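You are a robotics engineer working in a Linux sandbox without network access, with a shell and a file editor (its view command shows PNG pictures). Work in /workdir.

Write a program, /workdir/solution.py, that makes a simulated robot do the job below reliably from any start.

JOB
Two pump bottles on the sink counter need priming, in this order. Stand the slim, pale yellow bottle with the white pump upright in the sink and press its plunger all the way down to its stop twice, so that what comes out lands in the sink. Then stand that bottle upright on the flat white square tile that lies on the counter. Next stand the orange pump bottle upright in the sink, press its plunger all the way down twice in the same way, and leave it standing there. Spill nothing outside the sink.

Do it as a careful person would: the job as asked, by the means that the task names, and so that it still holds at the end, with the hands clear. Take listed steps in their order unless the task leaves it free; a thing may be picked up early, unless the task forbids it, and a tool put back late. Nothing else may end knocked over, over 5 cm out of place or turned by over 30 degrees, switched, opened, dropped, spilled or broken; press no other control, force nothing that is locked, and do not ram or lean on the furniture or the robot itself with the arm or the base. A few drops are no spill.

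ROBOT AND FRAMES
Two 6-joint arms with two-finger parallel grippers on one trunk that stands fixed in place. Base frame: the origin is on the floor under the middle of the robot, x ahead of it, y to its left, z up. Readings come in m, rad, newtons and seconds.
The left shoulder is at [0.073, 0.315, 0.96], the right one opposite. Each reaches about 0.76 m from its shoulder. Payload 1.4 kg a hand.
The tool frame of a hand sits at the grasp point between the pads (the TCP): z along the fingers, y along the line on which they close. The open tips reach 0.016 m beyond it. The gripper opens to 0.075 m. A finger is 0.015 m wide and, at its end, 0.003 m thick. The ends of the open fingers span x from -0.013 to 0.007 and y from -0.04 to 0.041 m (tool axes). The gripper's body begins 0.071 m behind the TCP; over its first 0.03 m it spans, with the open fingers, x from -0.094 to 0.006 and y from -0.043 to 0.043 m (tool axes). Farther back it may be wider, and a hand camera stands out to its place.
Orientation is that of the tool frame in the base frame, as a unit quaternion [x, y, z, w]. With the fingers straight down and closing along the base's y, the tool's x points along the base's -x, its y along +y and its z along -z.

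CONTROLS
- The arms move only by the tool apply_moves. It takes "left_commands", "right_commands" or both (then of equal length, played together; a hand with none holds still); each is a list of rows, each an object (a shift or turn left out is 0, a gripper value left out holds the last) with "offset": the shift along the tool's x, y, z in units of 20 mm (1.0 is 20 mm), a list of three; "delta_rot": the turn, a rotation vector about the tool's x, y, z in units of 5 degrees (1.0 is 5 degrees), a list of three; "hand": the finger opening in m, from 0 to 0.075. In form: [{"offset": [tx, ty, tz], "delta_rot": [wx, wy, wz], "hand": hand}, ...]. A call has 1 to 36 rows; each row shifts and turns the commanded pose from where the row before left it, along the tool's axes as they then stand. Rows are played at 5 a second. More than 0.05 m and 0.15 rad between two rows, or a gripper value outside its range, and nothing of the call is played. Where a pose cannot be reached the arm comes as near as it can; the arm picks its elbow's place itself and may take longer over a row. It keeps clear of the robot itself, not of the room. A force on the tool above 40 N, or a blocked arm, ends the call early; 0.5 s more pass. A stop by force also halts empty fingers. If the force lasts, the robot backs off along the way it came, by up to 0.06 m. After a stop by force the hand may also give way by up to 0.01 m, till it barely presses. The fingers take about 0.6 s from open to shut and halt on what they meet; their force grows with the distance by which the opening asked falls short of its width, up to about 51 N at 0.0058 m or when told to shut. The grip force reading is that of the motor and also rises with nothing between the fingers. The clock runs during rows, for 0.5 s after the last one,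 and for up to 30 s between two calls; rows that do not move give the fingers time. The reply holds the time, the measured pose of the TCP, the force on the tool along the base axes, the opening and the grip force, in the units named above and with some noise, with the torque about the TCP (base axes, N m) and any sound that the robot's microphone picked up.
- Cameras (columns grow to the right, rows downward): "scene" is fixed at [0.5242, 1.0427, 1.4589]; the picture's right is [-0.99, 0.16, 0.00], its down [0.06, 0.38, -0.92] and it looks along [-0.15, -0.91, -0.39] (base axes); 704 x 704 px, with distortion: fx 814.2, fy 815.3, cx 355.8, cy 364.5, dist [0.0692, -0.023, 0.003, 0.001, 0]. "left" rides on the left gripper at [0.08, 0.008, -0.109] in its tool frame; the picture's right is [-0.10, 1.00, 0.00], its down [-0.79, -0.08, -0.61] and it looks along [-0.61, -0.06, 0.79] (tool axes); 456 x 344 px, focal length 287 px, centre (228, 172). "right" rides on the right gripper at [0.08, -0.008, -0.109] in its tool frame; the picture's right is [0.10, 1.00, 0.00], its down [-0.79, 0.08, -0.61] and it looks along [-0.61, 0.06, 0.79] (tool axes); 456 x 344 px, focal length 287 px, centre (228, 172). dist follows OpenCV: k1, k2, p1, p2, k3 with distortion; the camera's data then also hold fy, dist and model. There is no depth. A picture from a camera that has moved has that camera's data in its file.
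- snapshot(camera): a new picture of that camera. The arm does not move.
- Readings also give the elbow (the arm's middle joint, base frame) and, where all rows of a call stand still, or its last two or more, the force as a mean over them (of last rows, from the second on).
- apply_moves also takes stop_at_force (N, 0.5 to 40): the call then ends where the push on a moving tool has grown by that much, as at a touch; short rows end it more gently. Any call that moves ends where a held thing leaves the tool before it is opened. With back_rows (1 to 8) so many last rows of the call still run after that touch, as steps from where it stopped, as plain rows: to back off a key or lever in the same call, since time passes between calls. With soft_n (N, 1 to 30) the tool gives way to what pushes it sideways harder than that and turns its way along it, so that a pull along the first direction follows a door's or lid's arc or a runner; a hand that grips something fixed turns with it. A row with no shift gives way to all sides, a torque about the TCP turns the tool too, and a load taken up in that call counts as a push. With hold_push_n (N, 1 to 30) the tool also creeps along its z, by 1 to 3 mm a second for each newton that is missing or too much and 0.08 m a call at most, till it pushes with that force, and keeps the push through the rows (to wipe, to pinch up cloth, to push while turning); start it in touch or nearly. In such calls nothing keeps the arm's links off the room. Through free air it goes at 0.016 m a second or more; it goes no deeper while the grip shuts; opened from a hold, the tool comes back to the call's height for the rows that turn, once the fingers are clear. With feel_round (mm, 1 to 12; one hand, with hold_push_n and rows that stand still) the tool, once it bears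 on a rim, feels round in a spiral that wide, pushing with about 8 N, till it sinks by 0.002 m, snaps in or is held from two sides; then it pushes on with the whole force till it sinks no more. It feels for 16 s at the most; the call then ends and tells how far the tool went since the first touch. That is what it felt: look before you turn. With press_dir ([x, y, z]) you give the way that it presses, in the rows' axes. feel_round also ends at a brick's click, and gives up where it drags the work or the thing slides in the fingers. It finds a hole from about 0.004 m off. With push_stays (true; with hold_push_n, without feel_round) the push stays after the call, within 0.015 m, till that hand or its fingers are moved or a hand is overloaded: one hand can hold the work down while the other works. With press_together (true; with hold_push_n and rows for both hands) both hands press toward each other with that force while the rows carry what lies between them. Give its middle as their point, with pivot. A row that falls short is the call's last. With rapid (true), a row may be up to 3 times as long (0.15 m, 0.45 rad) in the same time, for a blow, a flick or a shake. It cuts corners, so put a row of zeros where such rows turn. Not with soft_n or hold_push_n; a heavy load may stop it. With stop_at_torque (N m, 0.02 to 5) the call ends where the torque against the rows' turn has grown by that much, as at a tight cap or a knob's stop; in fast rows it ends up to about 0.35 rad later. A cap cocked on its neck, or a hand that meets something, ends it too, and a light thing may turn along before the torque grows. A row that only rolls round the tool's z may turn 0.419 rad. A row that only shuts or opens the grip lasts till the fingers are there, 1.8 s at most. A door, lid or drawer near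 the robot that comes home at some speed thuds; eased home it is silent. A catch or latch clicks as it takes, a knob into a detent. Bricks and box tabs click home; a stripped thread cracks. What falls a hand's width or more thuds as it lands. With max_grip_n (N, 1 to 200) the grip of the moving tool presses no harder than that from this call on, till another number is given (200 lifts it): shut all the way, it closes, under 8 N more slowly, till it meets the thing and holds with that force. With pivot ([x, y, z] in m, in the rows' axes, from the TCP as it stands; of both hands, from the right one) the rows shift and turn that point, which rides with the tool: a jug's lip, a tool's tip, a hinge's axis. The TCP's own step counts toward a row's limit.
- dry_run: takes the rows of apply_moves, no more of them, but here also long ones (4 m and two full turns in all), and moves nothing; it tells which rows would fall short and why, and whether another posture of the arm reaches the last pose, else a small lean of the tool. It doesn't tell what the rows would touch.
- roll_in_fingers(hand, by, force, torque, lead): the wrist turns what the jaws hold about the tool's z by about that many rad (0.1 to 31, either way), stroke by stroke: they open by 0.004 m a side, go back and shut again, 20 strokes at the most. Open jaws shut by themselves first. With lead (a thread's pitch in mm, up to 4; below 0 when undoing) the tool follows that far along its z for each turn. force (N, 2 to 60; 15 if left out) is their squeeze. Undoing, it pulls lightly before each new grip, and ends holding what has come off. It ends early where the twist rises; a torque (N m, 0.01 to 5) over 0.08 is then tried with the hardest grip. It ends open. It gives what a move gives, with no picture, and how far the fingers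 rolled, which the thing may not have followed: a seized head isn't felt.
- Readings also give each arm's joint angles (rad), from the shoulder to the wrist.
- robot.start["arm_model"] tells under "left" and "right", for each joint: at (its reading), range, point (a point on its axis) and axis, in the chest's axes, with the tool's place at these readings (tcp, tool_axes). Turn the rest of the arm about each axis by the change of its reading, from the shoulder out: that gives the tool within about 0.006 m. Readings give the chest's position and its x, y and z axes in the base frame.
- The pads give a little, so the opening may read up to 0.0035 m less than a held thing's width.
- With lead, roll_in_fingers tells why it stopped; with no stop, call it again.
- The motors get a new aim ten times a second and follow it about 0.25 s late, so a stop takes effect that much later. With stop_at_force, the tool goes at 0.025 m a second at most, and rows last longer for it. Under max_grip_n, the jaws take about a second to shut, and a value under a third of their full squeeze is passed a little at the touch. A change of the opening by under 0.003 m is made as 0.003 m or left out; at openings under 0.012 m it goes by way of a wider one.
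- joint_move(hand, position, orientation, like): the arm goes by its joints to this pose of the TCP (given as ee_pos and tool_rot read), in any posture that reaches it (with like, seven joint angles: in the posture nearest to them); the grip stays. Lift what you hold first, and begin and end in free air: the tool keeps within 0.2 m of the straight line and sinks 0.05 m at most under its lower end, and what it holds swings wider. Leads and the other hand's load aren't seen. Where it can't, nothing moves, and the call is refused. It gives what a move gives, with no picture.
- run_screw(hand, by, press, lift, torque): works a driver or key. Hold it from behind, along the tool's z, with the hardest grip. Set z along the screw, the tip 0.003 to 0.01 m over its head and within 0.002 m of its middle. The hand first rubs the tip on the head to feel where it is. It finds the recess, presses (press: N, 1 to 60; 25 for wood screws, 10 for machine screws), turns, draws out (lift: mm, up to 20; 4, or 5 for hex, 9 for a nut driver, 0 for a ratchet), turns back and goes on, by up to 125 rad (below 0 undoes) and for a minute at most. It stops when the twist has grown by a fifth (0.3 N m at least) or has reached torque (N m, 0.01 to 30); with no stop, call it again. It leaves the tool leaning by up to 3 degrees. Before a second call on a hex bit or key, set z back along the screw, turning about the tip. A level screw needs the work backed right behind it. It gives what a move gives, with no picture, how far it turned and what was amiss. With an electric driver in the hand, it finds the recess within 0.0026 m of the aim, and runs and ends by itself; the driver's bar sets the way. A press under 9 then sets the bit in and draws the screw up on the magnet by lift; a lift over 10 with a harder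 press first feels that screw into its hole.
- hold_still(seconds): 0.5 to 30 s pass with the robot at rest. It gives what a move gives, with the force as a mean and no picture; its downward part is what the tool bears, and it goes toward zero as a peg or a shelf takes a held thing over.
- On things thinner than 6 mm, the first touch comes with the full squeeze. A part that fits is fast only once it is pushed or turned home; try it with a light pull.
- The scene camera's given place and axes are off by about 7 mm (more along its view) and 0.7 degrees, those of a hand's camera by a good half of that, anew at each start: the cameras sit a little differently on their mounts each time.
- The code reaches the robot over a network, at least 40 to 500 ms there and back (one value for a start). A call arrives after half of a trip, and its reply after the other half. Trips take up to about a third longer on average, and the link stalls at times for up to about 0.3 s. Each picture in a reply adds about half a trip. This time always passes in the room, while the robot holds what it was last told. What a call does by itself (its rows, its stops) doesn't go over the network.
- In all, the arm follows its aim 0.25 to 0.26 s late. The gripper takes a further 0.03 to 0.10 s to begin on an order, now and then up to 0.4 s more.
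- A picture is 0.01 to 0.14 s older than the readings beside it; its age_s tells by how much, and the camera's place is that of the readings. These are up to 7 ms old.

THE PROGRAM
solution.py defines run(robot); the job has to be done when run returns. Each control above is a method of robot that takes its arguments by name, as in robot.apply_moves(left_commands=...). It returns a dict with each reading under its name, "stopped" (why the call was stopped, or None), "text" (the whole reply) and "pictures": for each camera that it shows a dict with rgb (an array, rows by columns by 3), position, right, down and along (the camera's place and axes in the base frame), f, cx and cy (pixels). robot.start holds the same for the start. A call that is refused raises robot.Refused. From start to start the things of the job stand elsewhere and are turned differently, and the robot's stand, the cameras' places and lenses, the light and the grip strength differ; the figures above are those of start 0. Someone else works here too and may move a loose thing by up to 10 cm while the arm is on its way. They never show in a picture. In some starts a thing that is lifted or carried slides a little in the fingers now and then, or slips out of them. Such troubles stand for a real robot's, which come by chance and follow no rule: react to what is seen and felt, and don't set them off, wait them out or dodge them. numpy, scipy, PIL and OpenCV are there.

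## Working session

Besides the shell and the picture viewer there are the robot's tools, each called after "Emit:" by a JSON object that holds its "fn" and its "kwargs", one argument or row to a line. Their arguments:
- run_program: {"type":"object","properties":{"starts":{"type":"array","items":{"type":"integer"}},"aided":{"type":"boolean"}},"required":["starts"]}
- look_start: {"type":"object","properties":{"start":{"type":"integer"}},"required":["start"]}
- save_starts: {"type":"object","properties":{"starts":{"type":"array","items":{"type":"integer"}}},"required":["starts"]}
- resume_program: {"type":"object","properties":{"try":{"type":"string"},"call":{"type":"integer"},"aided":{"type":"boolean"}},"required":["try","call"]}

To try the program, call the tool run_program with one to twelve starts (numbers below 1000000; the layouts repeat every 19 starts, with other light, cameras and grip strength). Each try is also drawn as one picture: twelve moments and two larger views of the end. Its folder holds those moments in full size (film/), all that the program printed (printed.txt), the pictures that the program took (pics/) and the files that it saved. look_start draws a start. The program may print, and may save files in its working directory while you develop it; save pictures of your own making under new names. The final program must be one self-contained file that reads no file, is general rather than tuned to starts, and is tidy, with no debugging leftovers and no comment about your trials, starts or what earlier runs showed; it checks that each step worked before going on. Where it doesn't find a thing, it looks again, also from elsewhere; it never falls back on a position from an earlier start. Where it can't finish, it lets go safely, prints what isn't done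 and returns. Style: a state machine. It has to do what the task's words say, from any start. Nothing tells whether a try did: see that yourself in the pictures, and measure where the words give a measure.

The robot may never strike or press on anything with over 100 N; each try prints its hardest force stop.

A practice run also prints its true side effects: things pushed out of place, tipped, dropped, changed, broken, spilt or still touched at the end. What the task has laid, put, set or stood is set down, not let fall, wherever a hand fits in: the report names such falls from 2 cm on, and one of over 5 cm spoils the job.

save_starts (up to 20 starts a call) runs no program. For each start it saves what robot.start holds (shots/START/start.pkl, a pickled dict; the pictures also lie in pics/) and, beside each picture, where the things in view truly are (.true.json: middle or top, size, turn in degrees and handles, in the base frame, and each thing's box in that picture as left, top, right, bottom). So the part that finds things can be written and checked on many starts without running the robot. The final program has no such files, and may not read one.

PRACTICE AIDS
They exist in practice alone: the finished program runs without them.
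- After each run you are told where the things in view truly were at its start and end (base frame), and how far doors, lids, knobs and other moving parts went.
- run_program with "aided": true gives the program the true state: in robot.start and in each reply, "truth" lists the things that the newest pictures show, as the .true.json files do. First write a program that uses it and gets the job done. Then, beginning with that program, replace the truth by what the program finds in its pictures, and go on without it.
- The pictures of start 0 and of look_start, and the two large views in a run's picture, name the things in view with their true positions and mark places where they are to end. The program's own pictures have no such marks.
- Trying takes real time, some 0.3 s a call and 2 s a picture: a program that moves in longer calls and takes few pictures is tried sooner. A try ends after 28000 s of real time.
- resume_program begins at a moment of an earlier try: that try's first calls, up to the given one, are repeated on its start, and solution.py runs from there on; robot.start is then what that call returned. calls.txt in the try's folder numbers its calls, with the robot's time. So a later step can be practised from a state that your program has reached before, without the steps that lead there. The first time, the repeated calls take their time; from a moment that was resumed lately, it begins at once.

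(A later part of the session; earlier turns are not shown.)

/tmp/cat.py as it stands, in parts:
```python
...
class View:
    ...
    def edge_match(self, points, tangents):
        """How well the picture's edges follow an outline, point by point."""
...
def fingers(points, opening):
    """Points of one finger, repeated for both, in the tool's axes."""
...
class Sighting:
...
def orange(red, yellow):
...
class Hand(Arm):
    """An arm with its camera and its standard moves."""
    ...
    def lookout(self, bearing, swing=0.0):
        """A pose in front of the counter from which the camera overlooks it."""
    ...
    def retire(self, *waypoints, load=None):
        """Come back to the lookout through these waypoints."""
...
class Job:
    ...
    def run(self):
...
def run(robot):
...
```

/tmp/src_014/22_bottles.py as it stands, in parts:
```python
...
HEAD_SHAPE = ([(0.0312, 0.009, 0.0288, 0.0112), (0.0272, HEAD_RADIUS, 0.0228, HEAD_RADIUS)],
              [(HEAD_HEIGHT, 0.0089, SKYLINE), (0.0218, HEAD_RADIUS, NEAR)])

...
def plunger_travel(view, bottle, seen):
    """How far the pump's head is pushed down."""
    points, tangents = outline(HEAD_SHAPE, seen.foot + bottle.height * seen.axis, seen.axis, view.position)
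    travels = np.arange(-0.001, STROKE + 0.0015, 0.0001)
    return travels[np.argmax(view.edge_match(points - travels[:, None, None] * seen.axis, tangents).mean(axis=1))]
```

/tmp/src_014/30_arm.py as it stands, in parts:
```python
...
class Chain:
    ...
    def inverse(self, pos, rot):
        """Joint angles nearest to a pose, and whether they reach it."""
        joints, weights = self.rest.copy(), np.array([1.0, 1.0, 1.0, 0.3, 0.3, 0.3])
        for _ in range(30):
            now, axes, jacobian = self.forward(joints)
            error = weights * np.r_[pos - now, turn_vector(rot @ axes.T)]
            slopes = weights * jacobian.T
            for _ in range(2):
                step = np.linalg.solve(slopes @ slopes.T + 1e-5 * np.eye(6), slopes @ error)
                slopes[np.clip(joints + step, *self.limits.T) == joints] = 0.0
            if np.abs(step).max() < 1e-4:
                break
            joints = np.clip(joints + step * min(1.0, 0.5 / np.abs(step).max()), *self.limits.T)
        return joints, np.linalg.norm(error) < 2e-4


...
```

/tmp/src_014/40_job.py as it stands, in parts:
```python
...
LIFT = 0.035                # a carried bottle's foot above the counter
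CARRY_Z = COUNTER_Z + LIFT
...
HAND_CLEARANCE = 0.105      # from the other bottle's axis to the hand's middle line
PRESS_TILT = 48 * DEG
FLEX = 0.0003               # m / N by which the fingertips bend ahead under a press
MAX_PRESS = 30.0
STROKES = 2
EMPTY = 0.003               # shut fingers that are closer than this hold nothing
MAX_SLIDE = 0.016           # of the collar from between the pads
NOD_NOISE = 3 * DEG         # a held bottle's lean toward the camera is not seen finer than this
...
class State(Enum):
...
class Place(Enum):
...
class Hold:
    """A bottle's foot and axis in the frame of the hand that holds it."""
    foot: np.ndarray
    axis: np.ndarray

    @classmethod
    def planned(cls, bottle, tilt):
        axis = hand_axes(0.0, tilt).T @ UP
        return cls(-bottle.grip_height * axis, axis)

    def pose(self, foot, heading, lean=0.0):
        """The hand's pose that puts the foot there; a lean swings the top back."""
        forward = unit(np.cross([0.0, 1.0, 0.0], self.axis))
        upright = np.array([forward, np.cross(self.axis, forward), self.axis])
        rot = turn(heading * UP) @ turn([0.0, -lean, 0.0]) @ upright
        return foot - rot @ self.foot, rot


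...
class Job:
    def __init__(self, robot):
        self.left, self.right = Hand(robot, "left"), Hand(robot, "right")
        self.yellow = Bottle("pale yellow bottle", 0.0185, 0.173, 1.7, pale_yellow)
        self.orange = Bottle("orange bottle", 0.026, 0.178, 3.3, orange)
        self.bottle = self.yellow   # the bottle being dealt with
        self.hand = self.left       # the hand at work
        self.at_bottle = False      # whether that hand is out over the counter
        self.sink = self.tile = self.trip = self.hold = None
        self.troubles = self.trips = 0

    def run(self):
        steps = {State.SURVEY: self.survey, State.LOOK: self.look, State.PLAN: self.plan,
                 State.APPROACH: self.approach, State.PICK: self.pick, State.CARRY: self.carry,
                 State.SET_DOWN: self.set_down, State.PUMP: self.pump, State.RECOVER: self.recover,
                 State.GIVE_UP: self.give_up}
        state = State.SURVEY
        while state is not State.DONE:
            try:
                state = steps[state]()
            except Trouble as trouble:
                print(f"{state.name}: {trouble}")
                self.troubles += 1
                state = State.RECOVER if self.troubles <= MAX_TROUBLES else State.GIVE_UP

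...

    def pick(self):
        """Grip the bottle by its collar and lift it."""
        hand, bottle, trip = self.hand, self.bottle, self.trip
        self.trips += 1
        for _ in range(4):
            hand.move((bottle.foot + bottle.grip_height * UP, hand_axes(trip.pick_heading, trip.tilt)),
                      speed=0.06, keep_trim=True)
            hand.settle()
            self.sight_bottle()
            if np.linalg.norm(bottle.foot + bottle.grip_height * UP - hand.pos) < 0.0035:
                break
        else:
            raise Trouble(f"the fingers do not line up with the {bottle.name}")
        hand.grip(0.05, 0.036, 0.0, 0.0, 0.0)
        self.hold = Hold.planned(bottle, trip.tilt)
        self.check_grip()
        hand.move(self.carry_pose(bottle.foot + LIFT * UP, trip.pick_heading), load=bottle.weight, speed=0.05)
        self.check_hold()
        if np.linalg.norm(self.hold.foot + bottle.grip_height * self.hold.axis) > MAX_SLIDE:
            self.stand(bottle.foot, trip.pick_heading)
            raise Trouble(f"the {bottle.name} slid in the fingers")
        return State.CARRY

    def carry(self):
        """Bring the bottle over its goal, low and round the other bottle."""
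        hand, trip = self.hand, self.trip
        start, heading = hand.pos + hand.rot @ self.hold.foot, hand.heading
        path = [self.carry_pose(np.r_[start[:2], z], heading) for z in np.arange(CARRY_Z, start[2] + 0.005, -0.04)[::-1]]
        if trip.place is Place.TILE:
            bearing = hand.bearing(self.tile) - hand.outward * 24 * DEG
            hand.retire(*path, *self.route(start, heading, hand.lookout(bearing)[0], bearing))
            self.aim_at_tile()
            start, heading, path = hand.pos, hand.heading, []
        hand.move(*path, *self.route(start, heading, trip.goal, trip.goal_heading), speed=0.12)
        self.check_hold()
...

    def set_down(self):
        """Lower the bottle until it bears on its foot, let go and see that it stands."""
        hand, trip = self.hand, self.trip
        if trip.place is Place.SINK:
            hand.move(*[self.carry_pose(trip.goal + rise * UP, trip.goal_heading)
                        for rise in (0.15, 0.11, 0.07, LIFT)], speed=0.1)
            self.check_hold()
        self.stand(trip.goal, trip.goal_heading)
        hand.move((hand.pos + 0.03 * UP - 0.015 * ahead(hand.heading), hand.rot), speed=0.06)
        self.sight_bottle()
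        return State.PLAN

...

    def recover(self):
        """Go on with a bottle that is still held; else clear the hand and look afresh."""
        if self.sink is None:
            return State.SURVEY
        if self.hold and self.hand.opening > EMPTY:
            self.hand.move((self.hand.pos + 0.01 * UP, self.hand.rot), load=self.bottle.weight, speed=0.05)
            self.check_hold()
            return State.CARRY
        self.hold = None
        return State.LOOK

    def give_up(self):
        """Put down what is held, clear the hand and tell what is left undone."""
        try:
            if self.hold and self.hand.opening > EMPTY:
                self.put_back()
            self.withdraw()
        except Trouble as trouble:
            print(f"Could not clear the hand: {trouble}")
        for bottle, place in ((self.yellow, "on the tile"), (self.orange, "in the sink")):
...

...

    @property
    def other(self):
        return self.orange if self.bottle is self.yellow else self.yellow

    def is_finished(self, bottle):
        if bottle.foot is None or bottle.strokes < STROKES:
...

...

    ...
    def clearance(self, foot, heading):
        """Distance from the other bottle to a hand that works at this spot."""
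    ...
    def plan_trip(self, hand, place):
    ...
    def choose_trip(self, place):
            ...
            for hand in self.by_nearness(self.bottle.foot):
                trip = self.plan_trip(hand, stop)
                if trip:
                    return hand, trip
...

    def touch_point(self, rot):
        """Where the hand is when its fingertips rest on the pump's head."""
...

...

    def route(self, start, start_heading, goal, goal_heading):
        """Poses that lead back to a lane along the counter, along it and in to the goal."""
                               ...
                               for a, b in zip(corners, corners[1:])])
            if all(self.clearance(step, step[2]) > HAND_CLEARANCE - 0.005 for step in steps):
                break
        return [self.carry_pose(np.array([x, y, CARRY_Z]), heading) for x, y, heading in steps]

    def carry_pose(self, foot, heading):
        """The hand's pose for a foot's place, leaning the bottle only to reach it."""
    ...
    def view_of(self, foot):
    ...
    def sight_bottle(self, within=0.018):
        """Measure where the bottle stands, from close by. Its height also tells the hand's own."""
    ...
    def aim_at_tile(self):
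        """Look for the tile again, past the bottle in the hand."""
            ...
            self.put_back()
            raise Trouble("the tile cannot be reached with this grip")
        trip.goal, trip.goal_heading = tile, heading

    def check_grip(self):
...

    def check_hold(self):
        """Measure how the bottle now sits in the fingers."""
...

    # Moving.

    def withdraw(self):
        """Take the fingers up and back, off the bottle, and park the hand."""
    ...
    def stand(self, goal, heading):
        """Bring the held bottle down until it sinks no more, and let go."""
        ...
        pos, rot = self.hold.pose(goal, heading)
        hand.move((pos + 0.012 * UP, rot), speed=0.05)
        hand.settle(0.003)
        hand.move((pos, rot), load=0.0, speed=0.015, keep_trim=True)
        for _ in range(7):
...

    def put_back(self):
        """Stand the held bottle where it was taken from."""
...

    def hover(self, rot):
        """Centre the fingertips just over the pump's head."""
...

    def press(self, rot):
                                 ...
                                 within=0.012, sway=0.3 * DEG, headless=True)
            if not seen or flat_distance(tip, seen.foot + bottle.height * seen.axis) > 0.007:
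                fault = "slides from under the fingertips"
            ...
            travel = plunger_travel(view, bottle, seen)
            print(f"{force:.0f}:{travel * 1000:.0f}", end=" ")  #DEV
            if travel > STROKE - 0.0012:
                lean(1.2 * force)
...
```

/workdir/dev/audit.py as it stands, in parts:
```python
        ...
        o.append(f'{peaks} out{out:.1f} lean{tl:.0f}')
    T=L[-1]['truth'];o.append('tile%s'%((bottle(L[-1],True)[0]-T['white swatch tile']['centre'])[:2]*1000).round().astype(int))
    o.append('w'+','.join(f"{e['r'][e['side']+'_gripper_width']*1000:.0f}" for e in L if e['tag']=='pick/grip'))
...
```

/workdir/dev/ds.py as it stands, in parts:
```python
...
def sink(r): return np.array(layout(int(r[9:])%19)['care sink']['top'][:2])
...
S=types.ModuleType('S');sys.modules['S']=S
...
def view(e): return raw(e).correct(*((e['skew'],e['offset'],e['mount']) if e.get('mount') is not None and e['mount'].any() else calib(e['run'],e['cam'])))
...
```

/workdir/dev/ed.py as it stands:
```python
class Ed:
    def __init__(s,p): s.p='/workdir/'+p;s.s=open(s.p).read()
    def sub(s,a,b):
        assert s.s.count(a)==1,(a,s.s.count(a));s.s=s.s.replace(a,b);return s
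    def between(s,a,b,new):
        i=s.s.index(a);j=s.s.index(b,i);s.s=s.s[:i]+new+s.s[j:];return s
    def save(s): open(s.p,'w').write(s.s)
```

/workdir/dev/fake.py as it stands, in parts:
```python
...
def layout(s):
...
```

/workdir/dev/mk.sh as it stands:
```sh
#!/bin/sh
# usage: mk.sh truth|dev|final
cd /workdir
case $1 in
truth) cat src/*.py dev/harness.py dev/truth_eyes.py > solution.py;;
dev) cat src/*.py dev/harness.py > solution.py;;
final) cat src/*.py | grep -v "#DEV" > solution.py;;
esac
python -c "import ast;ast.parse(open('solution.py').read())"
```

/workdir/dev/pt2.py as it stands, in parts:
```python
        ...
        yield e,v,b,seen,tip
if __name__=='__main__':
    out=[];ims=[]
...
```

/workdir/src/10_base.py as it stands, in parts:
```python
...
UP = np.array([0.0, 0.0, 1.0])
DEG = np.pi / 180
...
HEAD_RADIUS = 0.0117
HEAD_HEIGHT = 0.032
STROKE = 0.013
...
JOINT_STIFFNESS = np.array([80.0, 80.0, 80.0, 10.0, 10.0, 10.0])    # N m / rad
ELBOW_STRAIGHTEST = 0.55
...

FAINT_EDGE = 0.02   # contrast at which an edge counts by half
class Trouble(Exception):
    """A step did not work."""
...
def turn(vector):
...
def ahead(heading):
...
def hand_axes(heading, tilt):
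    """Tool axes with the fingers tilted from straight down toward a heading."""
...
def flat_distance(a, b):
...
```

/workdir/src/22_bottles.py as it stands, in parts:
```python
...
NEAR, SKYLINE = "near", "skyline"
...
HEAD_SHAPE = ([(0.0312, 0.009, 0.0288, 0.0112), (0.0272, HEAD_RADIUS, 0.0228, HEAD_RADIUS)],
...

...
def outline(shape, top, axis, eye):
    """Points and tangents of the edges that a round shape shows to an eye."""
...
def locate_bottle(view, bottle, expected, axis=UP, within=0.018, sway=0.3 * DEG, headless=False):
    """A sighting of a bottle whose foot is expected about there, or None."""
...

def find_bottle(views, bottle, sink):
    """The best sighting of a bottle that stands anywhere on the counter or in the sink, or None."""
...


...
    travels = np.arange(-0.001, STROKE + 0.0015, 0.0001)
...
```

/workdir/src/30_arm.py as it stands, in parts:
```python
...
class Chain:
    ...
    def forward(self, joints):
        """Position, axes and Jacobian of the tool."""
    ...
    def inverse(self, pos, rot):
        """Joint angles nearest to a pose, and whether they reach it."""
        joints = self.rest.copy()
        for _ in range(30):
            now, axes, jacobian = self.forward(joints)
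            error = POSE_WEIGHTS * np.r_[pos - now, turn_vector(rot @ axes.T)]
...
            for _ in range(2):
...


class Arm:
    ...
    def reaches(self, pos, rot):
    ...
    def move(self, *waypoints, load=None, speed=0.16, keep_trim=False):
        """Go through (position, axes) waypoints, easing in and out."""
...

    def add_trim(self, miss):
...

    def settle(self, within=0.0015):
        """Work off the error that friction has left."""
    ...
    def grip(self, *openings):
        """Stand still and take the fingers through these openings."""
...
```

```bash
cd /workdir && cp -r src /tmp/src_014 && python - <<'E'
import sys;sys.path.insert(0,'dev')
from ed import Ed
Ed('src/10_base.py').sub("ELBOW_STRAIGHTEST = 0.55\n","ELBOW_STRAIGHTEST = 0.55\nPOSE_WEIGHTS = np.array([1.0, 1.0, 1.0, 0.3, 0.3, 0.3])             # of shifts and turns\nMAX_TRIM = 0.06\n").save()
Ed('src/30_arm.py').sub("""        joints, weights = self.rest.copy(), np.array([1.0, 1.0, 1.0, 0.3, 0.3, 0.3])
""","""        joints = self.rest.copy()
""").sub("error = weights * np.r_","error = POSE_WEIGHTS * np.r_").sub("slopes = weights * jacobian.T","slopes = POSE_WEIGHTS * jacobian.T").between("    def add_trim","    def settle",'''    def add_trim(self, miss):
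        """Offset the joints to undo a miss; less so along an arm that is nearly straight."""
        slopes = POSE_WEIGHTS * self.chain.forward(self.chain.inverse(*self.aim)[0])[2].T
        trim = self.trim + np.linalg.solve(slopes @ slopes.T + 1e-3 * np.eye(6), slopes @ (POSE_WEIGHTS * miss))
        self.trim = trim / max(1.0, np.abs(trim).max() / MAX_TRIM)

''').save()
Ed('src/22_bottles.py').sub("[(HEAD_HEIGHT, 0.0089, SKYLINE), (0.0218, HEAD_RADIUS, NEAR)])","[(HEAD_HEIGHT, 0.0089, SKYLINE), (HEAD_HEIGHT, 0.0089, NEAR), (0.0218, HEAD_RADIUS, NEAR)])").between("def plunger_travel","axis=1))]\n",'''def plunger_travel(view, top, axis, tip):
    """How far a fingertip has pushed the pump's head toward the top of the collar."""
    points, tangents = outline(HEAD_SHAPE, top, axis, view.position)
    travels = np.arange(-0.001, STROKE + 0.0015, 0.0001)
    gaps = (tip - top) @ axis - (HEAD_HEIGHT - travels)
    edges = view.edge_match(points - travels[:, None, None] * axis, tangents).mean(axis=1)
    return travels[np.argmax(edges - (gaps / 0.01) ** 2)]
@@''').sub("@@axis=1))]\n","").save()
E
tail -12 src/22_bottles.py; cat dev/th.py
```

```text
    return max(sightings, key=lambda seen: seen.edges * seen.hue * seen.extent, default=None)


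def plunger_travel(view, top, axis, tip):
    """How far a fingertip has pushed the pump's head toward the top of the collar."""
    points, tangents = outline(HEAD_SHAPE, top, axis, view.position)
    travels = np.arange(-0.001, STROKE + 0.0015, 0.0001)
    gaps = (tip - top) @ axis - (HEAD_HEIGHT - travels)
    edges = view.edge_match(points - travels[:, None, None] * axis, tangents).mean(axis=1)
    return travels[np.argmax(edges - (gaps / 0.01) ** 2)]


# replay close-up sightings as the program made them
import sys,time;sys.path.insert(0,'/workdir/dev');from ds import *
R=[];f=lambda v,k=1000,d=1:'['+' '.join(f'{x*k:5.{d}f}' for x in v)+']'
for e in snaps(sys.argv[1],sys.argv[2]):
    y='yellow' in e['bottle'];b=S.Bottle('b',*((.0185,.173,1.7,S.pale_yellow) if y else (.026,.178,3.3,S.orange)));foot,ax=bottle(e,y);v=view(e)
    held='check_hold' in e['tag']
    F0,A0=(v.tcp+v.tool@e['hold'][0],v.tool@e['hold'][1]) if held else (e['foot'],S.UP)
    if foot is None: foot,ax=F0,A0
    if S.is_sunk(F0): v=v.into(e['sink'])
    S.LAST[:]=foot,ax,0,0,0
    s=(S.locate_held(v,b,F0,A0) if hasattr(S,'locate_held') else S.locate_bottle(v,b,F0,A0,sway=3.4*S.DEG,headless=True)) if held else S.locate_bottle(v,b,F0,within=.03 if 'approach' in e['tag'] else .018)
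    F,A,q,sc,n=(s.foot,s.axis,s.edges,s.hue,s.extent) if s else S.LAST;tp=F+A*b.height
    top=foot+ax*b.height;d=S.unit((top-v.position)*[1,1,0]);B=np.array([d,np.cross(S.UP,d),S.UP])
    t=f"{e['id']} {e['cam'][0]} {e['tag'][:-5][-20:]:20} {'ok' if s else 'NO'} e{q:.2f} h{sc:.2f} n{n} top{f(B@(tp-top))} ax{f((B@(A-ax))[:2],57.3)} was{f((B@(A0-ax))[:2],57.3)}"
    im=canvas(v,1.5,.7);P,T=S.bottle_outline(b,tp,A,v.position,False);n,o,w=S.nearest_edges(v,P,T,1);px=v.project(P);im[cv2.resize(v.free,None,fx=1.5,fy=1.5)<.5]//=2
    dots(im,px[w>.4],1.5,(0,200,0),1);dots(im,px[w<=.4],1.5,(0,0,255),1);u=int(np.clip(v.project(tp)[0]*1.5,120,564))
    R.append(((q-np.linalg.norm((B@(A-ax))[:2])*3*held) if s else -1,t,label(im[:420,u-120:u+120][::-1,::-1],e['id']),B@(tp-top),B@(A-ax)))
R.sort(key=lambda x:x[0]);N=int(sys.argv[3]) if len(sys.argv)>3 else 7
for x in R[:N]: print(x[1])
print(len(R),'top',f(np.median([x[3] for x in R],0)),f(np.std([x[3] for x in R],0)),'ax',f(np.median([x[4] for x in R],0),57.3),f(np.std([x[4] for x in R],0),57.3))
sheet([x[2] for x in R[:N]],7,'v/a.png')
```

```bash
cd /workdir && python - <<'E'
import sys;sys.path.insert(0,'dev')
from ed import Ed
Ed('src/22_bottles.py').sub("def find_bottle(views",'''def locate_held(view, bottle, foot, axis):
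    """A sighting of a bottle in the fingers, through which it may have slid, or None."""
    sightings = [locate_bottle(view, bottle, foot - slide * axis, axis, sway=3.4 * DEG, headless=not slide)
                 for slide in (0.0, 0.018, 0.036)]
    return max(filter(None, sightings), key=lambda seen: seen.edges + 0.45 * seen.hue, default=None)


def find_bottle(views''').save()
E
time python dev/th.py '011|014' check_hold 14; python dev/th.py '014_start(89|81|87)' 'check_hold' 40 | grep -E "89:1(39|4)|81:147|87:113"
```

```text
014_91:287 r pick/check_hold      ok e0.64 h0.89 n97 top[  6.7  16.7   1.1] ax[  5.0  -2.7] was[ -0.1   2.7]
011_59:177 r carry/check_hold     ok e0.62 h0.96 n85 top[  3.7   7.3 -14.4] ax[ -2.7   1.1] was[  0.3   0.2]
011_59:32 l recover/check_hold   ok e0.61 h0.87 n84 top[ -0.8  -1.8   1.1] ax[  2.2   0.4] was[ -0.6  -6.6]
011_69:30 l pick/check_hold      ok e0.63 h0.98 n98 top[  2.6   4.5   0.8] ax[  2.7  -0.0] was[  0.1  -6.3]
011_61:118 r carry/check_hold     ok e0.59 h0.96 n168 top[  9.7  -1.0  -2.4] ax[ -1.5   1.1] was[  0.8   0.3]
011_59:173 r pick/check_hold      ok e0.64 h0.99 n85 top[ -2.4 -11.5   0.2] ax[ -2.6  -0.3] was[ -0.1  -0.6]
014_89:36 l set_down/check_hold  ok e0.73 h0.97 n89 top[  1.5 -10.2  -0.2] ax[  4.2   0.4] was[ -0.1   0.8]
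014_81:115 r pick/check_hold      ok e0.69 h0.92 n84 top[  4.1  -3.1   1.1] ax[  3.0   0.5] was[ -0.1   0.2]
014_94:41 l carry/check_hold     ok e0.67 h0.95 n109 top[ -2.2   3.7  -1.6] ax[ -2.5   0.4] was[ -0.2   0.6]
011_59:208 r set_down/check_hold  ok e0.67 h0.89 n102 top[  6.0  -4.2  -0.7] ax[  2.2   0.7] was[  3.2   0.7]
011_67:111 r pick/check_hold      ok e0.73 h0.89 n93 top[  2.7  -1.3   0.3] ax[  3.4  -0.5] was[  0.2  -2.1]
011_66:112 r carry/check_hold     ok e0.71 h0.98 n95 top[ -0.7  11.8 -16.4] ax[  2.8   0.8] was[  2.5   0.1]
011_58:108 r carry/check_hold     ok e0.64 h0.90 n100 top[  2.7   1.6   0.8] ax[  1.1   1.3] was[  0.8   1.2]
011_59:36 l set_down/check_hold  ok e0.68 h0.98 n87 top[  2.2  -1.9   2.5] ax[  2.3   0.2] was[  0.0  -1.6]
162 top [  1.0  -0.8   1.0] [  2.5   4.8   3.2] ax [  1.4  -0.1  -0.0] [  1.3   0.5   0.1]
Still running in the background as job /tmp/bash_jobs.1000/2da1f7828961 (pid 5451).
real	8m58.703s
user	8m39.143s
sys	0m31.616s
```

```bash
sleep 60; cat /tmp/bash_jobs.1000/2da1f7828961/stdout | tail -8
```

```text
162 top [  1.0  -0.8   1.0] [  2.5   4.8   3.2] ax [  1.4  -0.1  -0.0] [  1.3   0.5   0.1]
014_89:147 r recover/check_hold   ok e0.70 h0.91 n116 top[  3.8  -0.2   1.0] ax[ -0.2  -0.4] was[ -2.6  -0.4]
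014_89:145 r recover/check_hold   ok e0.72 h0.92 n117 top[  3.4  -0.0   0.1] ax[ -0.4  -0.4] was[ -3.1  -0.2]
014_81:147 r pick/check_hold      ok e0.78 h0.91 n79 top[ -0.7  -1.5   0.9] ax[  1.6  -0.3] was[ -2.7  -1.2]
014_87:113 l pick/check_hold      ok e0.75 h0.96 n76 top[  0.8  -5.3   0.5] ax[ -0.5   0.2] was[  0.6   0.9]
014_89:143 r recover/check_hold   ok e0.74 h0.91 n117 top[  3.6   0.6   1.1] ax[  0.2  -0.3] was[ -2.6  -0.1]
014_89:141 r recover/check_hold   ok e0.75 h0.91 n117 top[  4.1  -0.3   0.8] ax[  0.1  -0.2] was[ -2.7   0.0]
014_89:139 r pick/check_hold      ok e0.75 h0.92 n117 top[  3.0  -0.4  -0.0] ax[  0.1  -0.2] was[ -2.7   0.1]
```

```bash
cd /workdir && python - <<'E'
import sys;sys.path.insert(0,'dev')
from ed import Ed
Ed('src/22_bottles.py').between("def locate_held","def find_bottle",'''def locate_held(view, bottle, foot, axis, slid=False):
    """A sighting of a bottle in the fingers, or None. One that slid is sought further down too."""
    sightings = [locate_bottle(view, bottle, foot - slide * axis, axis, sway=3.4 * DEG, headless=not slide)
                 for slide in ((0.0, 0.018, 0.036) if slid else (0.0,))]
    return max(filter(None, sightings), key=lambda seen: seen.edges + 0.45 * seen.hue, default=None)


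''').save()
e=Ed('src/40_job.py')
e.sub("MAX_PRESS = 30.0\n","SAG = 0.002                 # m / N by which a bottle's foot swings back as the hand stops bearing it\nMAX_PRESS = 30.0\n")
e.sub('''    """A bottle's foot and axis in the frame of the hand that holds it."""
    foot: np.ndarray
    axis: np.ndarray

    @classmethod
    def planned(cls, bottle, tilt):
        axis = hand_axes(0.0, tilt).T @ UP
        return cls(-bottle.grip_height * axis, axis)
''','''    """A bottle's foot and axis in the frame of the hand that holds it, and the opening of the fingers."""
    foot: np.ndarray
    axis: np.ndarray
    opening: float

    @classmethod
    def planned(cls, bottle, tilt, opening):
        axis = hand_axes(0.0, tilt).T @ UP
        return cls(-bottle.grip_height * axis, axis, opening)
''')
e.sub("        self.sink = self.tile = self.trip","        self.short_hand = None      # a hand that has found the bottle out of its reach\n        self.sink = self.tile = self.trip")
e.between("    def pick(self):","    def set_down(self):",'''    def pick(self):
        """Grip the bottle by its collar and lift it."""
        hand, bottle = self.hand, self.bottle
        for _ in range(4):
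            hand.move(self.grip_pose(), speed=0.06, keep_trim=True)
            hand.settle()
            self.sight_bottle()
            if np.linalg.norm(bottle.foot + bottle.grip_height * UP - hand.pos) < 0.0035:
                break
        else:
            raise Trouble(f"the fingers do not line up with the {bottle.name}")
        hand.grip(0.05, 0.036, 0.0, 0.0, 0.0)
        self.check_grip()
        self.hold = Hold.planned(bottle, self.trip.tilt, hand.opening)
        self.trips, self.short_hand = self.trips + 1, None
        hand.move(self.carry_pose(bottle.foot + LIFT * UP, self.trip.pick_heading), load=bottle.weight, speed=0.05)
        self.check_hold()
        if np.linalg.norm(self.hold.foot + bottle.grip_height * self.hold.axis) > MAX_SLIDE:
            raise Trouble(f"the {bottle.name} slid in the fingers")
        return State.CARRY

    def carry(self):
        """Bring the bottle over its goal, low and round the other bottle."""
        hand, trip = self.hand, self.trip
        if trip.place is Place.TILE:
            bearing = hand.bearing(self.tile) - hand.outward * 24 * DEG
            hand.retire(*self.route(hand.lookout(bearing)[0], bearing))
            self.feel_hold()
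            self.aim_at_tile()
        hand.move(*self.route(trip.goal, trip.goal_heading), speed=0.12)
        self.check_hold()
        return State.SET_DOWN

''')
e.between("    def recover(self):","        except Trouble as trouble:\n            print(f\"Could",'''    def recover(self):
        """Put down a bottle that is still held, and look afresh."""
        self.put_down()
        return State.SURVEY if self.sink is None else State.LOOK

    def give_up(self):
        """Put down what is held, clear the hand and tell what is left undone."""
        try:
            self.put_down()
            self.withdraw()
''')
e.sub("""                trip = self.plan_trip(hand, stop)
                if trip:""","""                trip = hand is not self.short_hand and self.plan_trip(hand, stop)
                if trip:""")
e.sub("    def touch_point(self",'''    def grip_pose(self):
        """The hand's pose round the collar. If that turns out to be too far, the trip is planned anew."""
        hand, collar = self.hand, self.bottle.foot + self.bottle.grip_height * UP
        if not hand.reaches(collar, hand_axes(self.trip.pick_heading, self.trip.tilt)):
            self.trip = self.plan_trip(hand, self.trip.place)
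        if self.trip is None:
            self.short_hand = hand
            raise Trouble(f"the {self.bottle.name} is out of the {hand.side} hand's reach")
        return collar, hand_axes(self.trip.pick_heading, self.trip.tilt)

    def touch_point(self''')
e.between("    def route(self","            corners",'''    def route(self, goal, goal_heading):
        """Poses that take the held bottle up, back to a lane along the counter, along it and in to a goal."""
        start, start_heading = np.r_[self.hand.pos[:2], self.held_foot[2]], self.hand.heading
        rise = [self.carry_pose(np.r_[self.held_foot[:2], z], start_heading)
                for z in np.arange(CARRY_Z, start[2] + 0.005, -0.04)[::-1]]
        for lane in min(start[0], goal[0]) - np.arange(0.0, 0.5, 0.02):
''')
e.sub("            if all(self.clearance(step, step[2])","            if lane < NEAREST_LANE or all(self.clearance(step, step[2])")
e.sub("        return [self.carry_pose(np.array([x, y, CARRY_Z])","        return rise + [self.carry_pose(np.array([x, y, CARRY_Z])")
e.sub("PRESS_TILT = 48","NEAREST_LANE = 0.26         # x along which a bottle can still be carried past the trunk\nPRESS_TILT = 48")
e.sub("    def is_finished(self",'''    @property
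    def held_foot(self):
        return self.hand.pos + self.hand.rot @ self.hold.foot

    def is_finished(self''')
e.sub("            self.put_back()\n            raise Trouble(\"the tile cannot","            raise Trouble(\"the tile cannot")
e.between("    def check_hold(self):","    # Moving.",'''    def has_slid(self):
        return abs(self.hand.opening - self.hold.opening) > 0.002

    def feel_hold(self):
        if self.has_slid():
            self.check_hold()

    def check_hold(self):
        """Measure how the bottle now sits in the fingers. If it slid out of sight, take it to hang by its head."""
        self.check_grip()
        hand, bottle, hold, slid = self.hand, self.bottle, self.hold, self.has_slid()
        seen = locate_held(self.view_of(self.held_foot), bottle, self.held_foot, hand.rot @ hold.axis, slid)
        if not seen:
            if slid:
                self.hold = Hold(-(bottle.height + HEAD_HEIGHT) * hold.axis, hold.axis, hand.opening)
            raise Trouble(f"the {bottle.name} is not seen in the fingers")
        top, axis = (seen.foot + bottle.height * seen.axis - hand.pos) @ hand.rot, seen.axis @ hand.rot
        nod = np.cross(hold.axis, axis)[1]
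        axis = turn([0.0, -np.clip(nod, -NOD_NOISE, NOD_NOISE), 0.0]) @ axis
        self.hold = Hold(top - bottle.height * axis, axis, hand.opening)

''')
e.sub('''        hand.move((pos + 0.012 * UP, rot), speed=0.05)
        hand.settle(0.003)
''','''        hand.move((pos + 0.012 * UP, rot), load=self.bottle.weight, speed=0.05)
        hand.settle(0.003)
        pos = pos + SAG * hand.load * ahead(heading)
''')
e.between("    def put_back(self):","    def hover(self",'''    def put_down(self):
        """Stand a held bottle on the goal if it is over that; else, and if that fails, where it came from."""
        hand, trip = self.hand, self.trip
        if self.hold and hand.opening > EMPTY:
            self.feel_hold()
            origin = self.bottle.foot, trip.pick_heading
            spot, heading = (trip.goal, trip.goal_heading) if self.is_over(trip.goal) else origin
            trip.goal, trip.goal_heading = origin
            if not self.is_over(spot):
                hand.move(*self.route(spot, heading), load=self.bottle.weight, speed=0.12)
            self.stand(spot, heading)
        self.hold = None

''')
e.sub("    def is_finished(self",'''    def is_over(self, spot):
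        return flat_distance(self.held_foot, spot) < 0.04

    def is_finished(self''')
e.between("            if not seen or flat_distance(tip","            print(f\"{force",'''            top = seen.foot + bottle.height * seen.axis if seen else None
            if top is None or flat_distance(tip, top) > 0.007:
                fault = "slides from under the fingertips"
                break
            travel = plunger_travel(view, top, seen.axis, tip)
''')
e.sub("travel > STROKE - 0.0012","travel > STROKE - 0.0009")
e.save()
E
dev/mk.sh dev; cat dev/sim.py | head -60
```

```text
# kinematic stand-in: catches coding errors and shows the planned paths
import sys,pickle,numpy as np,copy,time,os
sys.path[:0]=['/workdir','/workdir/dev'];import solution as S
from fake import layout
from scipy.spatial.transform import Rotation as Rot
class Sim:
    Refused=KeyError
    def __init__(s,n):
        s.start=pickle.load(open(f'/workdir/shots/{n}/start.pkl','rb'));s.T=layout(n);s.t=0;s.calls=0;s.pics=0
        for b in('cleanser bottle','shower oil bottle'): s.T.setdefault(b+' pump',{'name':b+' pump','axis':[0,0,-1.],'now':0})
        s.p={h:np.array(s.start[h+'_ee_pos']) for h in('left','right')};s.R={h:Rot.from_quat(s.start[h+'_tool_rot']).as_matrix() for h in s.p};s.w={h:.075 for h in s.p};s.held={}
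        s.start['truth']=list(s.T.values());s.read={};s.trace=[]
    def snapshot(s,camera): s.pics+=1;return {'pictures':{camera:s.start['pictures'][camera]}}
    def apply_moves(s,**kw):
        f=sys._getframe(1)
        while not isinstance(f.f_locals.get('self'),S.Arm): f=f.f_back
        arm=f.f_locals['self'];h=arm.side;rows=kw[h+'_commands'];s.t+=.2*len(rows)+.7;s.calls+=1
        for r in rows:
            assert np.linalg.norm(r['offset'])*.02<=.05 and np.linalg.norm(r['delta_rot'])*5*S.DEG<=.15,r
            s.w[h]=r.get('hand',s.w[h]);s.p[h]=s.p[h]+s.R[h]@np.array(r['offset'])*.02;s.R[h]=s.R[h]@S.turn(np.array(r['delta_rot'])*5*S.DEG)
            if not arm.chain.inverse(s.p[h],s.R[h])[1] and abs(arm.load)<.1 and not arm.trim.any(): print('unreached',h,s.p[h].round(3))
            s.trace.append((h,s.p[h],s.R[h]))
        p,R=arm.aim;p=p.copy()
        if s.w[h]>.03: s.held.pop(h,None)
        for b in('cleanser bottle','shower oil bottle'):
            c=np.array(s.T[b]['centre']);ax=-np.array(s.T[b+' pump']['axis']);H=s.T[b]['size'][2]
            if s.w[h]<.02 and h not in s.held and np.linalg.norm(c+ax*H/2-p)<.015: s.held[h]=(b,R.T@(c-p),R.T@ax)
        if h in s.held:
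            b,c,ax=s.held[h]
            if arm.load<0: p[2]=s.read[h+'_ee_pos'][2]
            s.T[b]=dict(s.T[b],centre=p+R@c);s.T[b+' pump']=dict(s.T[b+' pump'],axis=-R@ax)
        elif arm.load<0: p[2]=s.top-min(.013,-arm.load*.0008)+arm.load*.00045
        else: s.top=p[2]-.007
        s.read.update({h+'_ee_pos':p,h+'_tool_rot':Rot.from_matrix(R).as_quat(),h+'_gripper_width':max(.027,s.w[h]) if h in s.held else s.w[h],'stopped':None,'truth':list(s.T.values()),h+'_wrist_force':[0,0,-arm.load]})
        return dict(s.read)
os.chdir('/tmp');S._pk=type('x',(),{'dump':staticmethod(lambda *a:0)})
import cv2;from vw import sheet
ims=[]
for n in map(int,sys.argv[1:] or range(19)):
    r=Sim(n);T=copy.deepcopy(r.T);t0=time.time();S.run(r);print(n,'t',round(r.t),'calls',r.calls,'pics',r.pics,'cpu',round(time.time()-t0))
    im=np.full((330,480,3),255,np.uint8);px=lambda p:(int(240-p[1]*400),int(360-p[0]*400))
    k=np.array(T['care sink']['top'][:2]);cv2.rectangle(im,px(k-S.SINK_HALF),px(k+S.SINK_HALF),(0,0,0));cv2.line(im,px([k[0]-.245,-1]),px([k[0]-.245,1]),(0,0,0))
    for t in T.values():
        if 'foot_top_z' in t and t['foot_top_z'][0]>.87: cv2.circle(im,px(t['centre']),int(t['size'][0]*200),(0,140,255) if 'oil b' in t['name'] else (0,160,0),1)
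    for h,p,R in r.trace:
        cv2.line(im,px(p),px(p-R[:,2]*.1),(255,220,220) if h=='left' else (220,220,255))
    for h,p,R in r.trace: cv2.circle(im,px(p),1,(255,0,0) if h=='left' else (0,0,255),-1)
    cv2.circle(im,px(T['shower oil bottle']['centre']),10,(0,140,255),2);cv2.putText(im,str(n),(5,20),0,.7,(0,0,0));ims.append(im)
sheet(ims,4,'/workdir/v/a.png')
```

```bash
cd /workdir/dev && nproc && cat > fuzz.py <<'E'
# kinematic stand-in with perfect eyes: random moved things, slips, stops and blind spells
import os;os.environ['OMP_NUM_THREADS']=os.environ['OPENBLAS_NUM_THREADS']='1'
from ds import *
import traceback,io,contextlib,multiprocessing as mp
UP=S.UP
class V:
    def __init__(s,h): s.h=h
    def into(s,k): return s
    def past(s,k): return s
class Sim:
    Refused=type('Refused',(Exception,),{})
    def __init__(s,seed,mode):
        s.g=g=np.random.default_rng(seed);n=seed%19;s.mode=mode;s.notes=set()
        s.start=pickle.load(open(f'/workdir/shots/{n}/start.pkl','rb'));T=layout(n);s.calls=0
        s.sink=np.array(T['care sink']['top'][:2])
        s.P={'y':np.r_[T['cleanser bottle']['centre'][:2],.88],'o':np.r_[T['shower oil bottle']['centre'][:2],.88],'t':np.r_[T['white swatch tile']['centre'][:2],.888]}
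        s.obs=[(t['name'],np.array(t['centre']),max(t['size'][:2])/2,t['foot_top_z'][1]) for t in T.values() if 'foot_top_z' in t and .87<t['foot_top_z'][0]<.9 and not re.search('cleanser|oil b|swatch',t['name'])]
        s.p={h:np.array(s.start[h+'_ee_pos']) for h in('left','right')};s.R={h:Rot.from_quat(s.start[h+'_tool_rot']).as_matrix() for h in s.p};s.w={h:.075 for h in s.p};s.held={};s.read={}
        s.when=g.integers(0,130) if g.random()<.5 else g.integers(0,16);s.load=0
        s.warp={h:np.r_[g.normal(0,.02,2),0] for h in s.p}
    def wp(s,h,p): return s.warp[h]*np.hypot(p[0]-.07,p[1]-(.3 if h=='left' else -.3))*(.6 if s.p[h][0]>.35 else .1)
    def supported(s,p,m): return p[0]>s.sink[0]-.255+m and p[0]<s.sink[0]+.1 and not np.all(np.abs(p[:2]-s.sink)<S.SINK_HALF+m)
    def nudge(s):
        for _ in range(200):
            k='yot'[s.g.integers(3)];r={'y':.019,'o':.026,'t':.055}
            if s.P[k][2]<.87 or any(v[0]==k for v in s.held.values()) or any(S.flat_distance(p,s.P[k])<.12 for p in s.p.values()) or (k!='o' and S.flat_distance(s.P['y'],s.P['t'])<.06): continue
            q=s.P[k]+s.g.uniform(.04,.1)*S.ahead(s.g.uniform(0,7))
            if s.supported(q,r[k]*.9) and all(S.flat_distance(q,s.P[j])>r[k]+r[j]+.01 for j in r if j!=k) and all(S.flat_distance(q,c)>r[k]+rr+.005 for _,c,rr,_ in s.obs):
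                s.notes.add(f'moved {k} at {s.calls} to {q[:2].round(2)}');s.P[k]=q;return
    def apply_moves(s,**kw):
        f=sys._getframe(1)
        while not isinstance(f.f_locals.get('self'),S.Arm): f=f.f_back
        arm=f.f_locals['self'];h=arm.side;rows=kw[h+'_commands'];s.calls+=1
        if s.calls==s.when+1 and 'm' in s.mode: s.nudge()
        for r in rows:
            if np.linalg.norm(r['offset'])*.02>.05 or np.linalg.norm(r['delta_rot'])*5*S.DEG>.15: s.notes.add('!long row');raise s.Refused('row')
        for r in rows:
            s.w[h]=r.get('hand',s.w[h]);s.p[h]=s.p[h]+s.R[h]@np.array(r['offset'])*.02;s.R[h]=s.R[h]@S.turn(np.array(r['delta_rot'])*5*S.DEG)
            p,R=s.p[h]-s.wp(h,s.p[h]),s.R[h]
            pts=[(p+R@q,rr) for q,rr in(([0,.04,.01],.005),([0,-.04,.01],.005),([0,.055,-.04],.012),([0,-.055,-.04],.012),([-.03,.065,-.08],.02),([-.03,-.065,-.08],.02),([.08,0,-.115],.028),([-.04,0,-.15],.04))]
            if h in s.held: k,c,ax,_=s.held[h];pts+=[(p+R@(c+z*ax),.02 if k=='y' else .027) for z in(.03,.08,.13)]
            for n,c,rr,top in s.obs+[(k,s.P[k],.02 if k=='y' else .027,s.P[k][2]+.21) for k in'yo' if k!=s.key(s.job.bottle) or not s.job.at_bottle or arm is not s.job.hand]:
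                if any(S.flat_distance(q,c)<rr+r2 and q[2]-r2<top for q,r2 in pts): s.notes.add(f'!hit {n} {h}')
        p,R=arm.aim;p=p.copy();stopped=None
        if len(rows)==36: p,R=s.p[h].copy(),s.R[h]
        q=p-s.wp(h,p)
        if s.w[h]>.035 and h in s.held: s.drop(h)
        for k,H in(('y',.167),('o',.172)):
            if s.w[h]<.02 and h not in s.held and np.linalg.norm(s.P[k]+H*UP-q)<.012: s.held[h]=[k,R.T@(s.P[k]-q),R.T@UP,.027];break
        else:
            if h in s.held and 's' in s.mode and s.g.random()<.1 and s.held[h][3]>.025:
                H=s.held[h];H[1]=H[1]-H[2]*s.g.uniform(.018,.034);H[3]=.021;s.notes.add(f'slid {s.calls}')
        if h in s.held:
            k,c,ax,_=s.held[h];foot=q+R@c;lift=max(0,s.ground(foot)-foot[2]);p[2]+=lift;s.P[k]=foot+lift*UP
        if 'x' in s.mode and s.g.random()<.015: stopped='force';s.p[h],s.R[h]=p,R
        s.load=arm.load
        s.read.update({h+'_ee_pos':p,h+'_tool_rot':Rot.from_matrix(R).as_quat(),h+'_gripper_width':max(s.held[h][3],s.w[h]) if h in s.held else s.w[h],'stopped':stopped})
        return dict(s.read)
    def ground(s,f): return .724 if np.all(np.abs(f[:2]-s.sink)<S.SINK_HALF) else 0 if f[0]<s.sink[0]-.255 else .888 if S.flat_distance(f,s.P['t'])<.05 else .88
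    def drop(s,h):
        k=s.held.pop(h)[0];z=s.ground(s.P[k])
        if s.P[k][2]-z>.01: s.notes.add(f'!dropped {k}')
        if .036<S.flat_distance(s.P[k],s.P['t'])<.07 and z>.8: s.notes.add(f'!on edge {k}')
        s.P[k][2]=z
    def key(s,b): return 'y' if 'yellow' in b.name else 'o'
    def see(s,h,k): return s.P[k]+s.wp(h,s.P[k])
def one(a):
    seed,mode=a;r=Sim(seed,mode);blind=lambda:'b' in mode and r.g.random()<.04
    S.Hand.look=lambda h:V(h.side);S.Hand.calibrate=lambda h,v:r.sink[0];S.find_sink=lambda v,x:r.sink
    S.find_bottle=lambda v,b,k:None if blind() or not v else S.Sighting(r.see(v[0].h,r.key(b)),UP,1,1,200)
    S.find_tile=lambda v,k,l:None if blind() or not v else r.see(v[0].h,'t')
    def loc(v,b,e,axis=UP,within=.018,**k):
        f=r.see(v.h,r.key(b));H=r.held.get(v.h)
        return S.Sighting(f,Rot.from_quat(r.read[v.h+'_tool_rot']).as_matrix()@H[2] if H else UP,1,1,200) if np.linalg.norm(f-e)<within+.012 and not blind() else None
    S.locate_bottle=loc;S.plunger_travel=lambda *a:min(.013,(-r.load-2)*.00088)
    out=io.StringIO()
    with contextlib.redirect_stdout(out):
        try: r.job=S.Job(r);r.job.run()
        except Exception as x: r.notes.add('!CRASH '+repr(x)+str([(f.name,f.lineno) for f in traceback.extract_tb(x.__traceback__)][-4:]))
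    if not(S.flat_distance(r.P['y'],r.P['t'])<.035 and r.P['o'][2]<.75 and r.job.orange.strokes==2 and not r.held): r.notes.add('!undone')
    txt=[l for l in re.sub(r'\d+:\d+ ','',out.getvalue()).split('\n') if l]
    return seed,sorted(r.notes),[f'{txt.count(l)}x {l}' for l in dict.fromkeys(txt)]
if __name__=='__main__':
    lo,hi=int(sys.argv[2]),int(sys.argv[3]);bad=0
    with mp.Pool(os.cpu_count()) as P:
        for seed,notes,txt in P.imap(one,[(s,sys.argv[1]) for s in range(lo,hi)]):
            if any(n[0]=='!' for n in notes) or hi-lo==1: bad+=1;print(seed,f'L{seed%19}',notes,txt[-4:],flush=True)
    print(bad,'bad of',hi-lo)
E
time timeout 560 python fuzz.py - 0 19
```

```text
2
0 bad of 19
real	0m12.266s
user	0m22.545s
sys	0m0.128s
```

```bash
cd /workdir/dev && timeout 500 python fuzz.py m 0 380 | cut -c1-260
```

```text
30 L11 ['!hit o right', 'moved o at 99 to [ 0.45 -0.04]'] ["1x PICK: the pale yellow bottle is out of the right hand's reach"]
39 L1 ['!hit o right', 'moved o at 4 to [ 0.42 -0.12]'] []
43 L5 ['!hit o right', 'moved y at 7 to [0.61 0.35]'] []
49 L11 ['!hit o right'] []
53 L15 ['!hit o right'] []
57 L0 ['!undone', 'moved t at 14 to [ 0.51 -0.2 ]'] ['11x CARRY: the left hand cannot carry the bottle that far', '1x Not done: the pale yellow bottle, pumped 2 of 2 times, is to end on the tile.', '1x Not done: the orange bottle, pumped 0 of 2 times, is to en
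60 L3 ['!undone', 'moved t at 52 to [ 0.54 -0.37]'] ['1x Not done: the pale yellow bottle, pumped 2 of 2 times, is to end on the tile.', '1x Not done: the orange bottle, pumped 0 of 2 times, is to end in the sink.']
84 L8 ['!hit o right', 'moved o at 3 to [ 0.44 -0.09]'] []
89 L13 ['!hit sensor soap dispenser left', 'moved y at 5 to [0.74 0.31]'] []
95 L0 ['!hit measuring beaker right', 'moved y at 1 to [0.52 0.45]'] []
96 L1 ['!hit o right', 'moved t at 14 to [ 0.5  -0.35]'] []
100 L5 ['!hit o right', 'moved y at 2 to [0.68 0.3 ]'] []
108 L13 ['!undone', 'moved o at 16 to [ 0.53 -0.24]'] ["1x PICK: the pale yellow bottle is out of the left hand's reach", '10x PLAN: no hand can get at the pale yellow bottle', '1x Not done: the pale yellow bottle, pumped 0 of 2 times, is to end on the tile.',
112 L17 ['!hit o right'] []
126 L12 ['!undone', 'moved o at 13 to [ 0.58 -0.25]'] ['1x Not done: the pale yellow bottle, pumped 2 of 2 times, is to end on the tile.', '1x Not done: the orange bottle, pumped 0 of 2 times, is to end in the sink.']
136 L3 ['!undone', 'moved o at 81 to [ 0.44 -0.34]'] ['11x PLAN: no hand can get at the orange bottle', '1x Not done: the orange bottle, pumped 0 of 2 times, is to end in the sink.']
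138 L5 ['!hit o right', 'moved y at 12 to [0.57 0.32]'] ['1x APPROACH: the pale yellow bottle does not stand where it was']
151 L18 ['!hit o right'] []
164 L12 ['!undone', 'moved t at 16 to [ 0.58 -0.31]'] ['1x Not done: the pale yellow bottle, pumped 2 of 2 times, is to end on the tile.', '1x Not done: the orange bottle, pumped 0 of 2 times, is to end in the sink.']
190 L0 ['!hit measuring beaker right', 'moved y at 1 to [0.51 0.57]'] []
194 L4 ['!undone', 'moved t at 4 to [ 0.47 -0.35]'] ['1x Not done: the pale yellow bottle, pumped 2 of 2 times, is to end on the tile.', '1x Not done: the orange bottle, pumped 0 of 2 times, is to end in the sink.']
196 L6 ['!hit o right', 'moved o at 6 to [ 0.41 -0.11]'] []
202 L12 ['!undone', 'moved t at 56 to [ 0.5 -0.3]'] ['1x Not done: the pale yellow bottle, pumped 2 of 2 times, is to end on the tile.', '1x Not done: the orange bottle, pumped 0 of 2 times, is to end in the sink.']
222 L13 ['!undone', 'moved o at 45 to [ 0.5  -0.31]'] ['1x Not done: the pale yellow bottle, pumped 2 of 2 times, is to end on the tile.', '1x Not done: the orange bottle, pumped 0 of 2 times, is to end in the sink.']
241 L13 ['!undone', 'moved o at 18 to [ 0.53 -0.31]'] ['1x Not done: the pale yellow bottle, pumped 2 of 2 times, is to end on the tile.', '1x Not done: the orange bottle, pumped 0 of 2 times, is to end in the sink.']
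257 L10 ['!hit o right', 'moved y at 7 to [0.58 0.34]'] []
259 L12 ['!undone', 'moved o at 3 to [ 0.5  -0.27]'] ['1x Not done: the pale yellow bottle, pumped 2 of 2 times, is to end on the tile.', '1x Not done: the orange bottle, pumped 0 of 2 times, is to end in the sink.']
262 L15 ['!hit o right', 'moved y at 10 to [0.52 0.45]'] []
266 L0 ['!undone', 'moved o at 9 to [0.49 0.05]'] ['11x PLAN: no hand can get at the pale yellow bottle', '1x Not done: the pale yellow bottle, pumped 2 of 2 times, is to end on the tile.', '1x Not done: the orange bottle, pumped 0 of 2 times, is to end in the
286 L1 ['!hit o right', 'moved t at 31 to [ 0.5  -0.44]'] []
303 L18 ['!hit o right'] []
308 L4 ['!undone', 'moved o at 11 to [ 0.49 -0.34]'] ['1x Not done: the pale yellow bottle, pumped 2 of 2 times, is to end on the tile.', '1x Not done: the orange bottle, pumped 0 of 2 times, is to end in the sink.']
317 L13 ['!undone', 'moved t at 15 to [ 0.54 -0.36]'] ["1x PICK: the pale yellow bottle is out of the left hand's reach", '10x PLAN: no hand can get at the pale yellow bottle', '1x Not done: the pale yellow bottle, pumped 0 of 2 times, is to end on the tile.',
341 L18 ['!hit bath thermometer left', 'moved y at 3 to [0.66 0.42]'] []
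342 L0 ['!hit measuring beaker right', 'moved t at 12 to [ 0.57 -0.22]'] []
348 L6 ['!hit o right', 'moved o at 69 to [ 0.43 -0.06]'] []
353 L11 ['!undone', 'moved y at 7 to [0.64 0.37]'] ["1x PICK: the pale yellow bottle is out of the left hand's reach", '10x PLAN: no hand can get at the pale yellow bottle', '1x Not done: the pale yellow bottle, pumped 0 of 2 times, is to end on the tile.', '1
37 bad of 380
```

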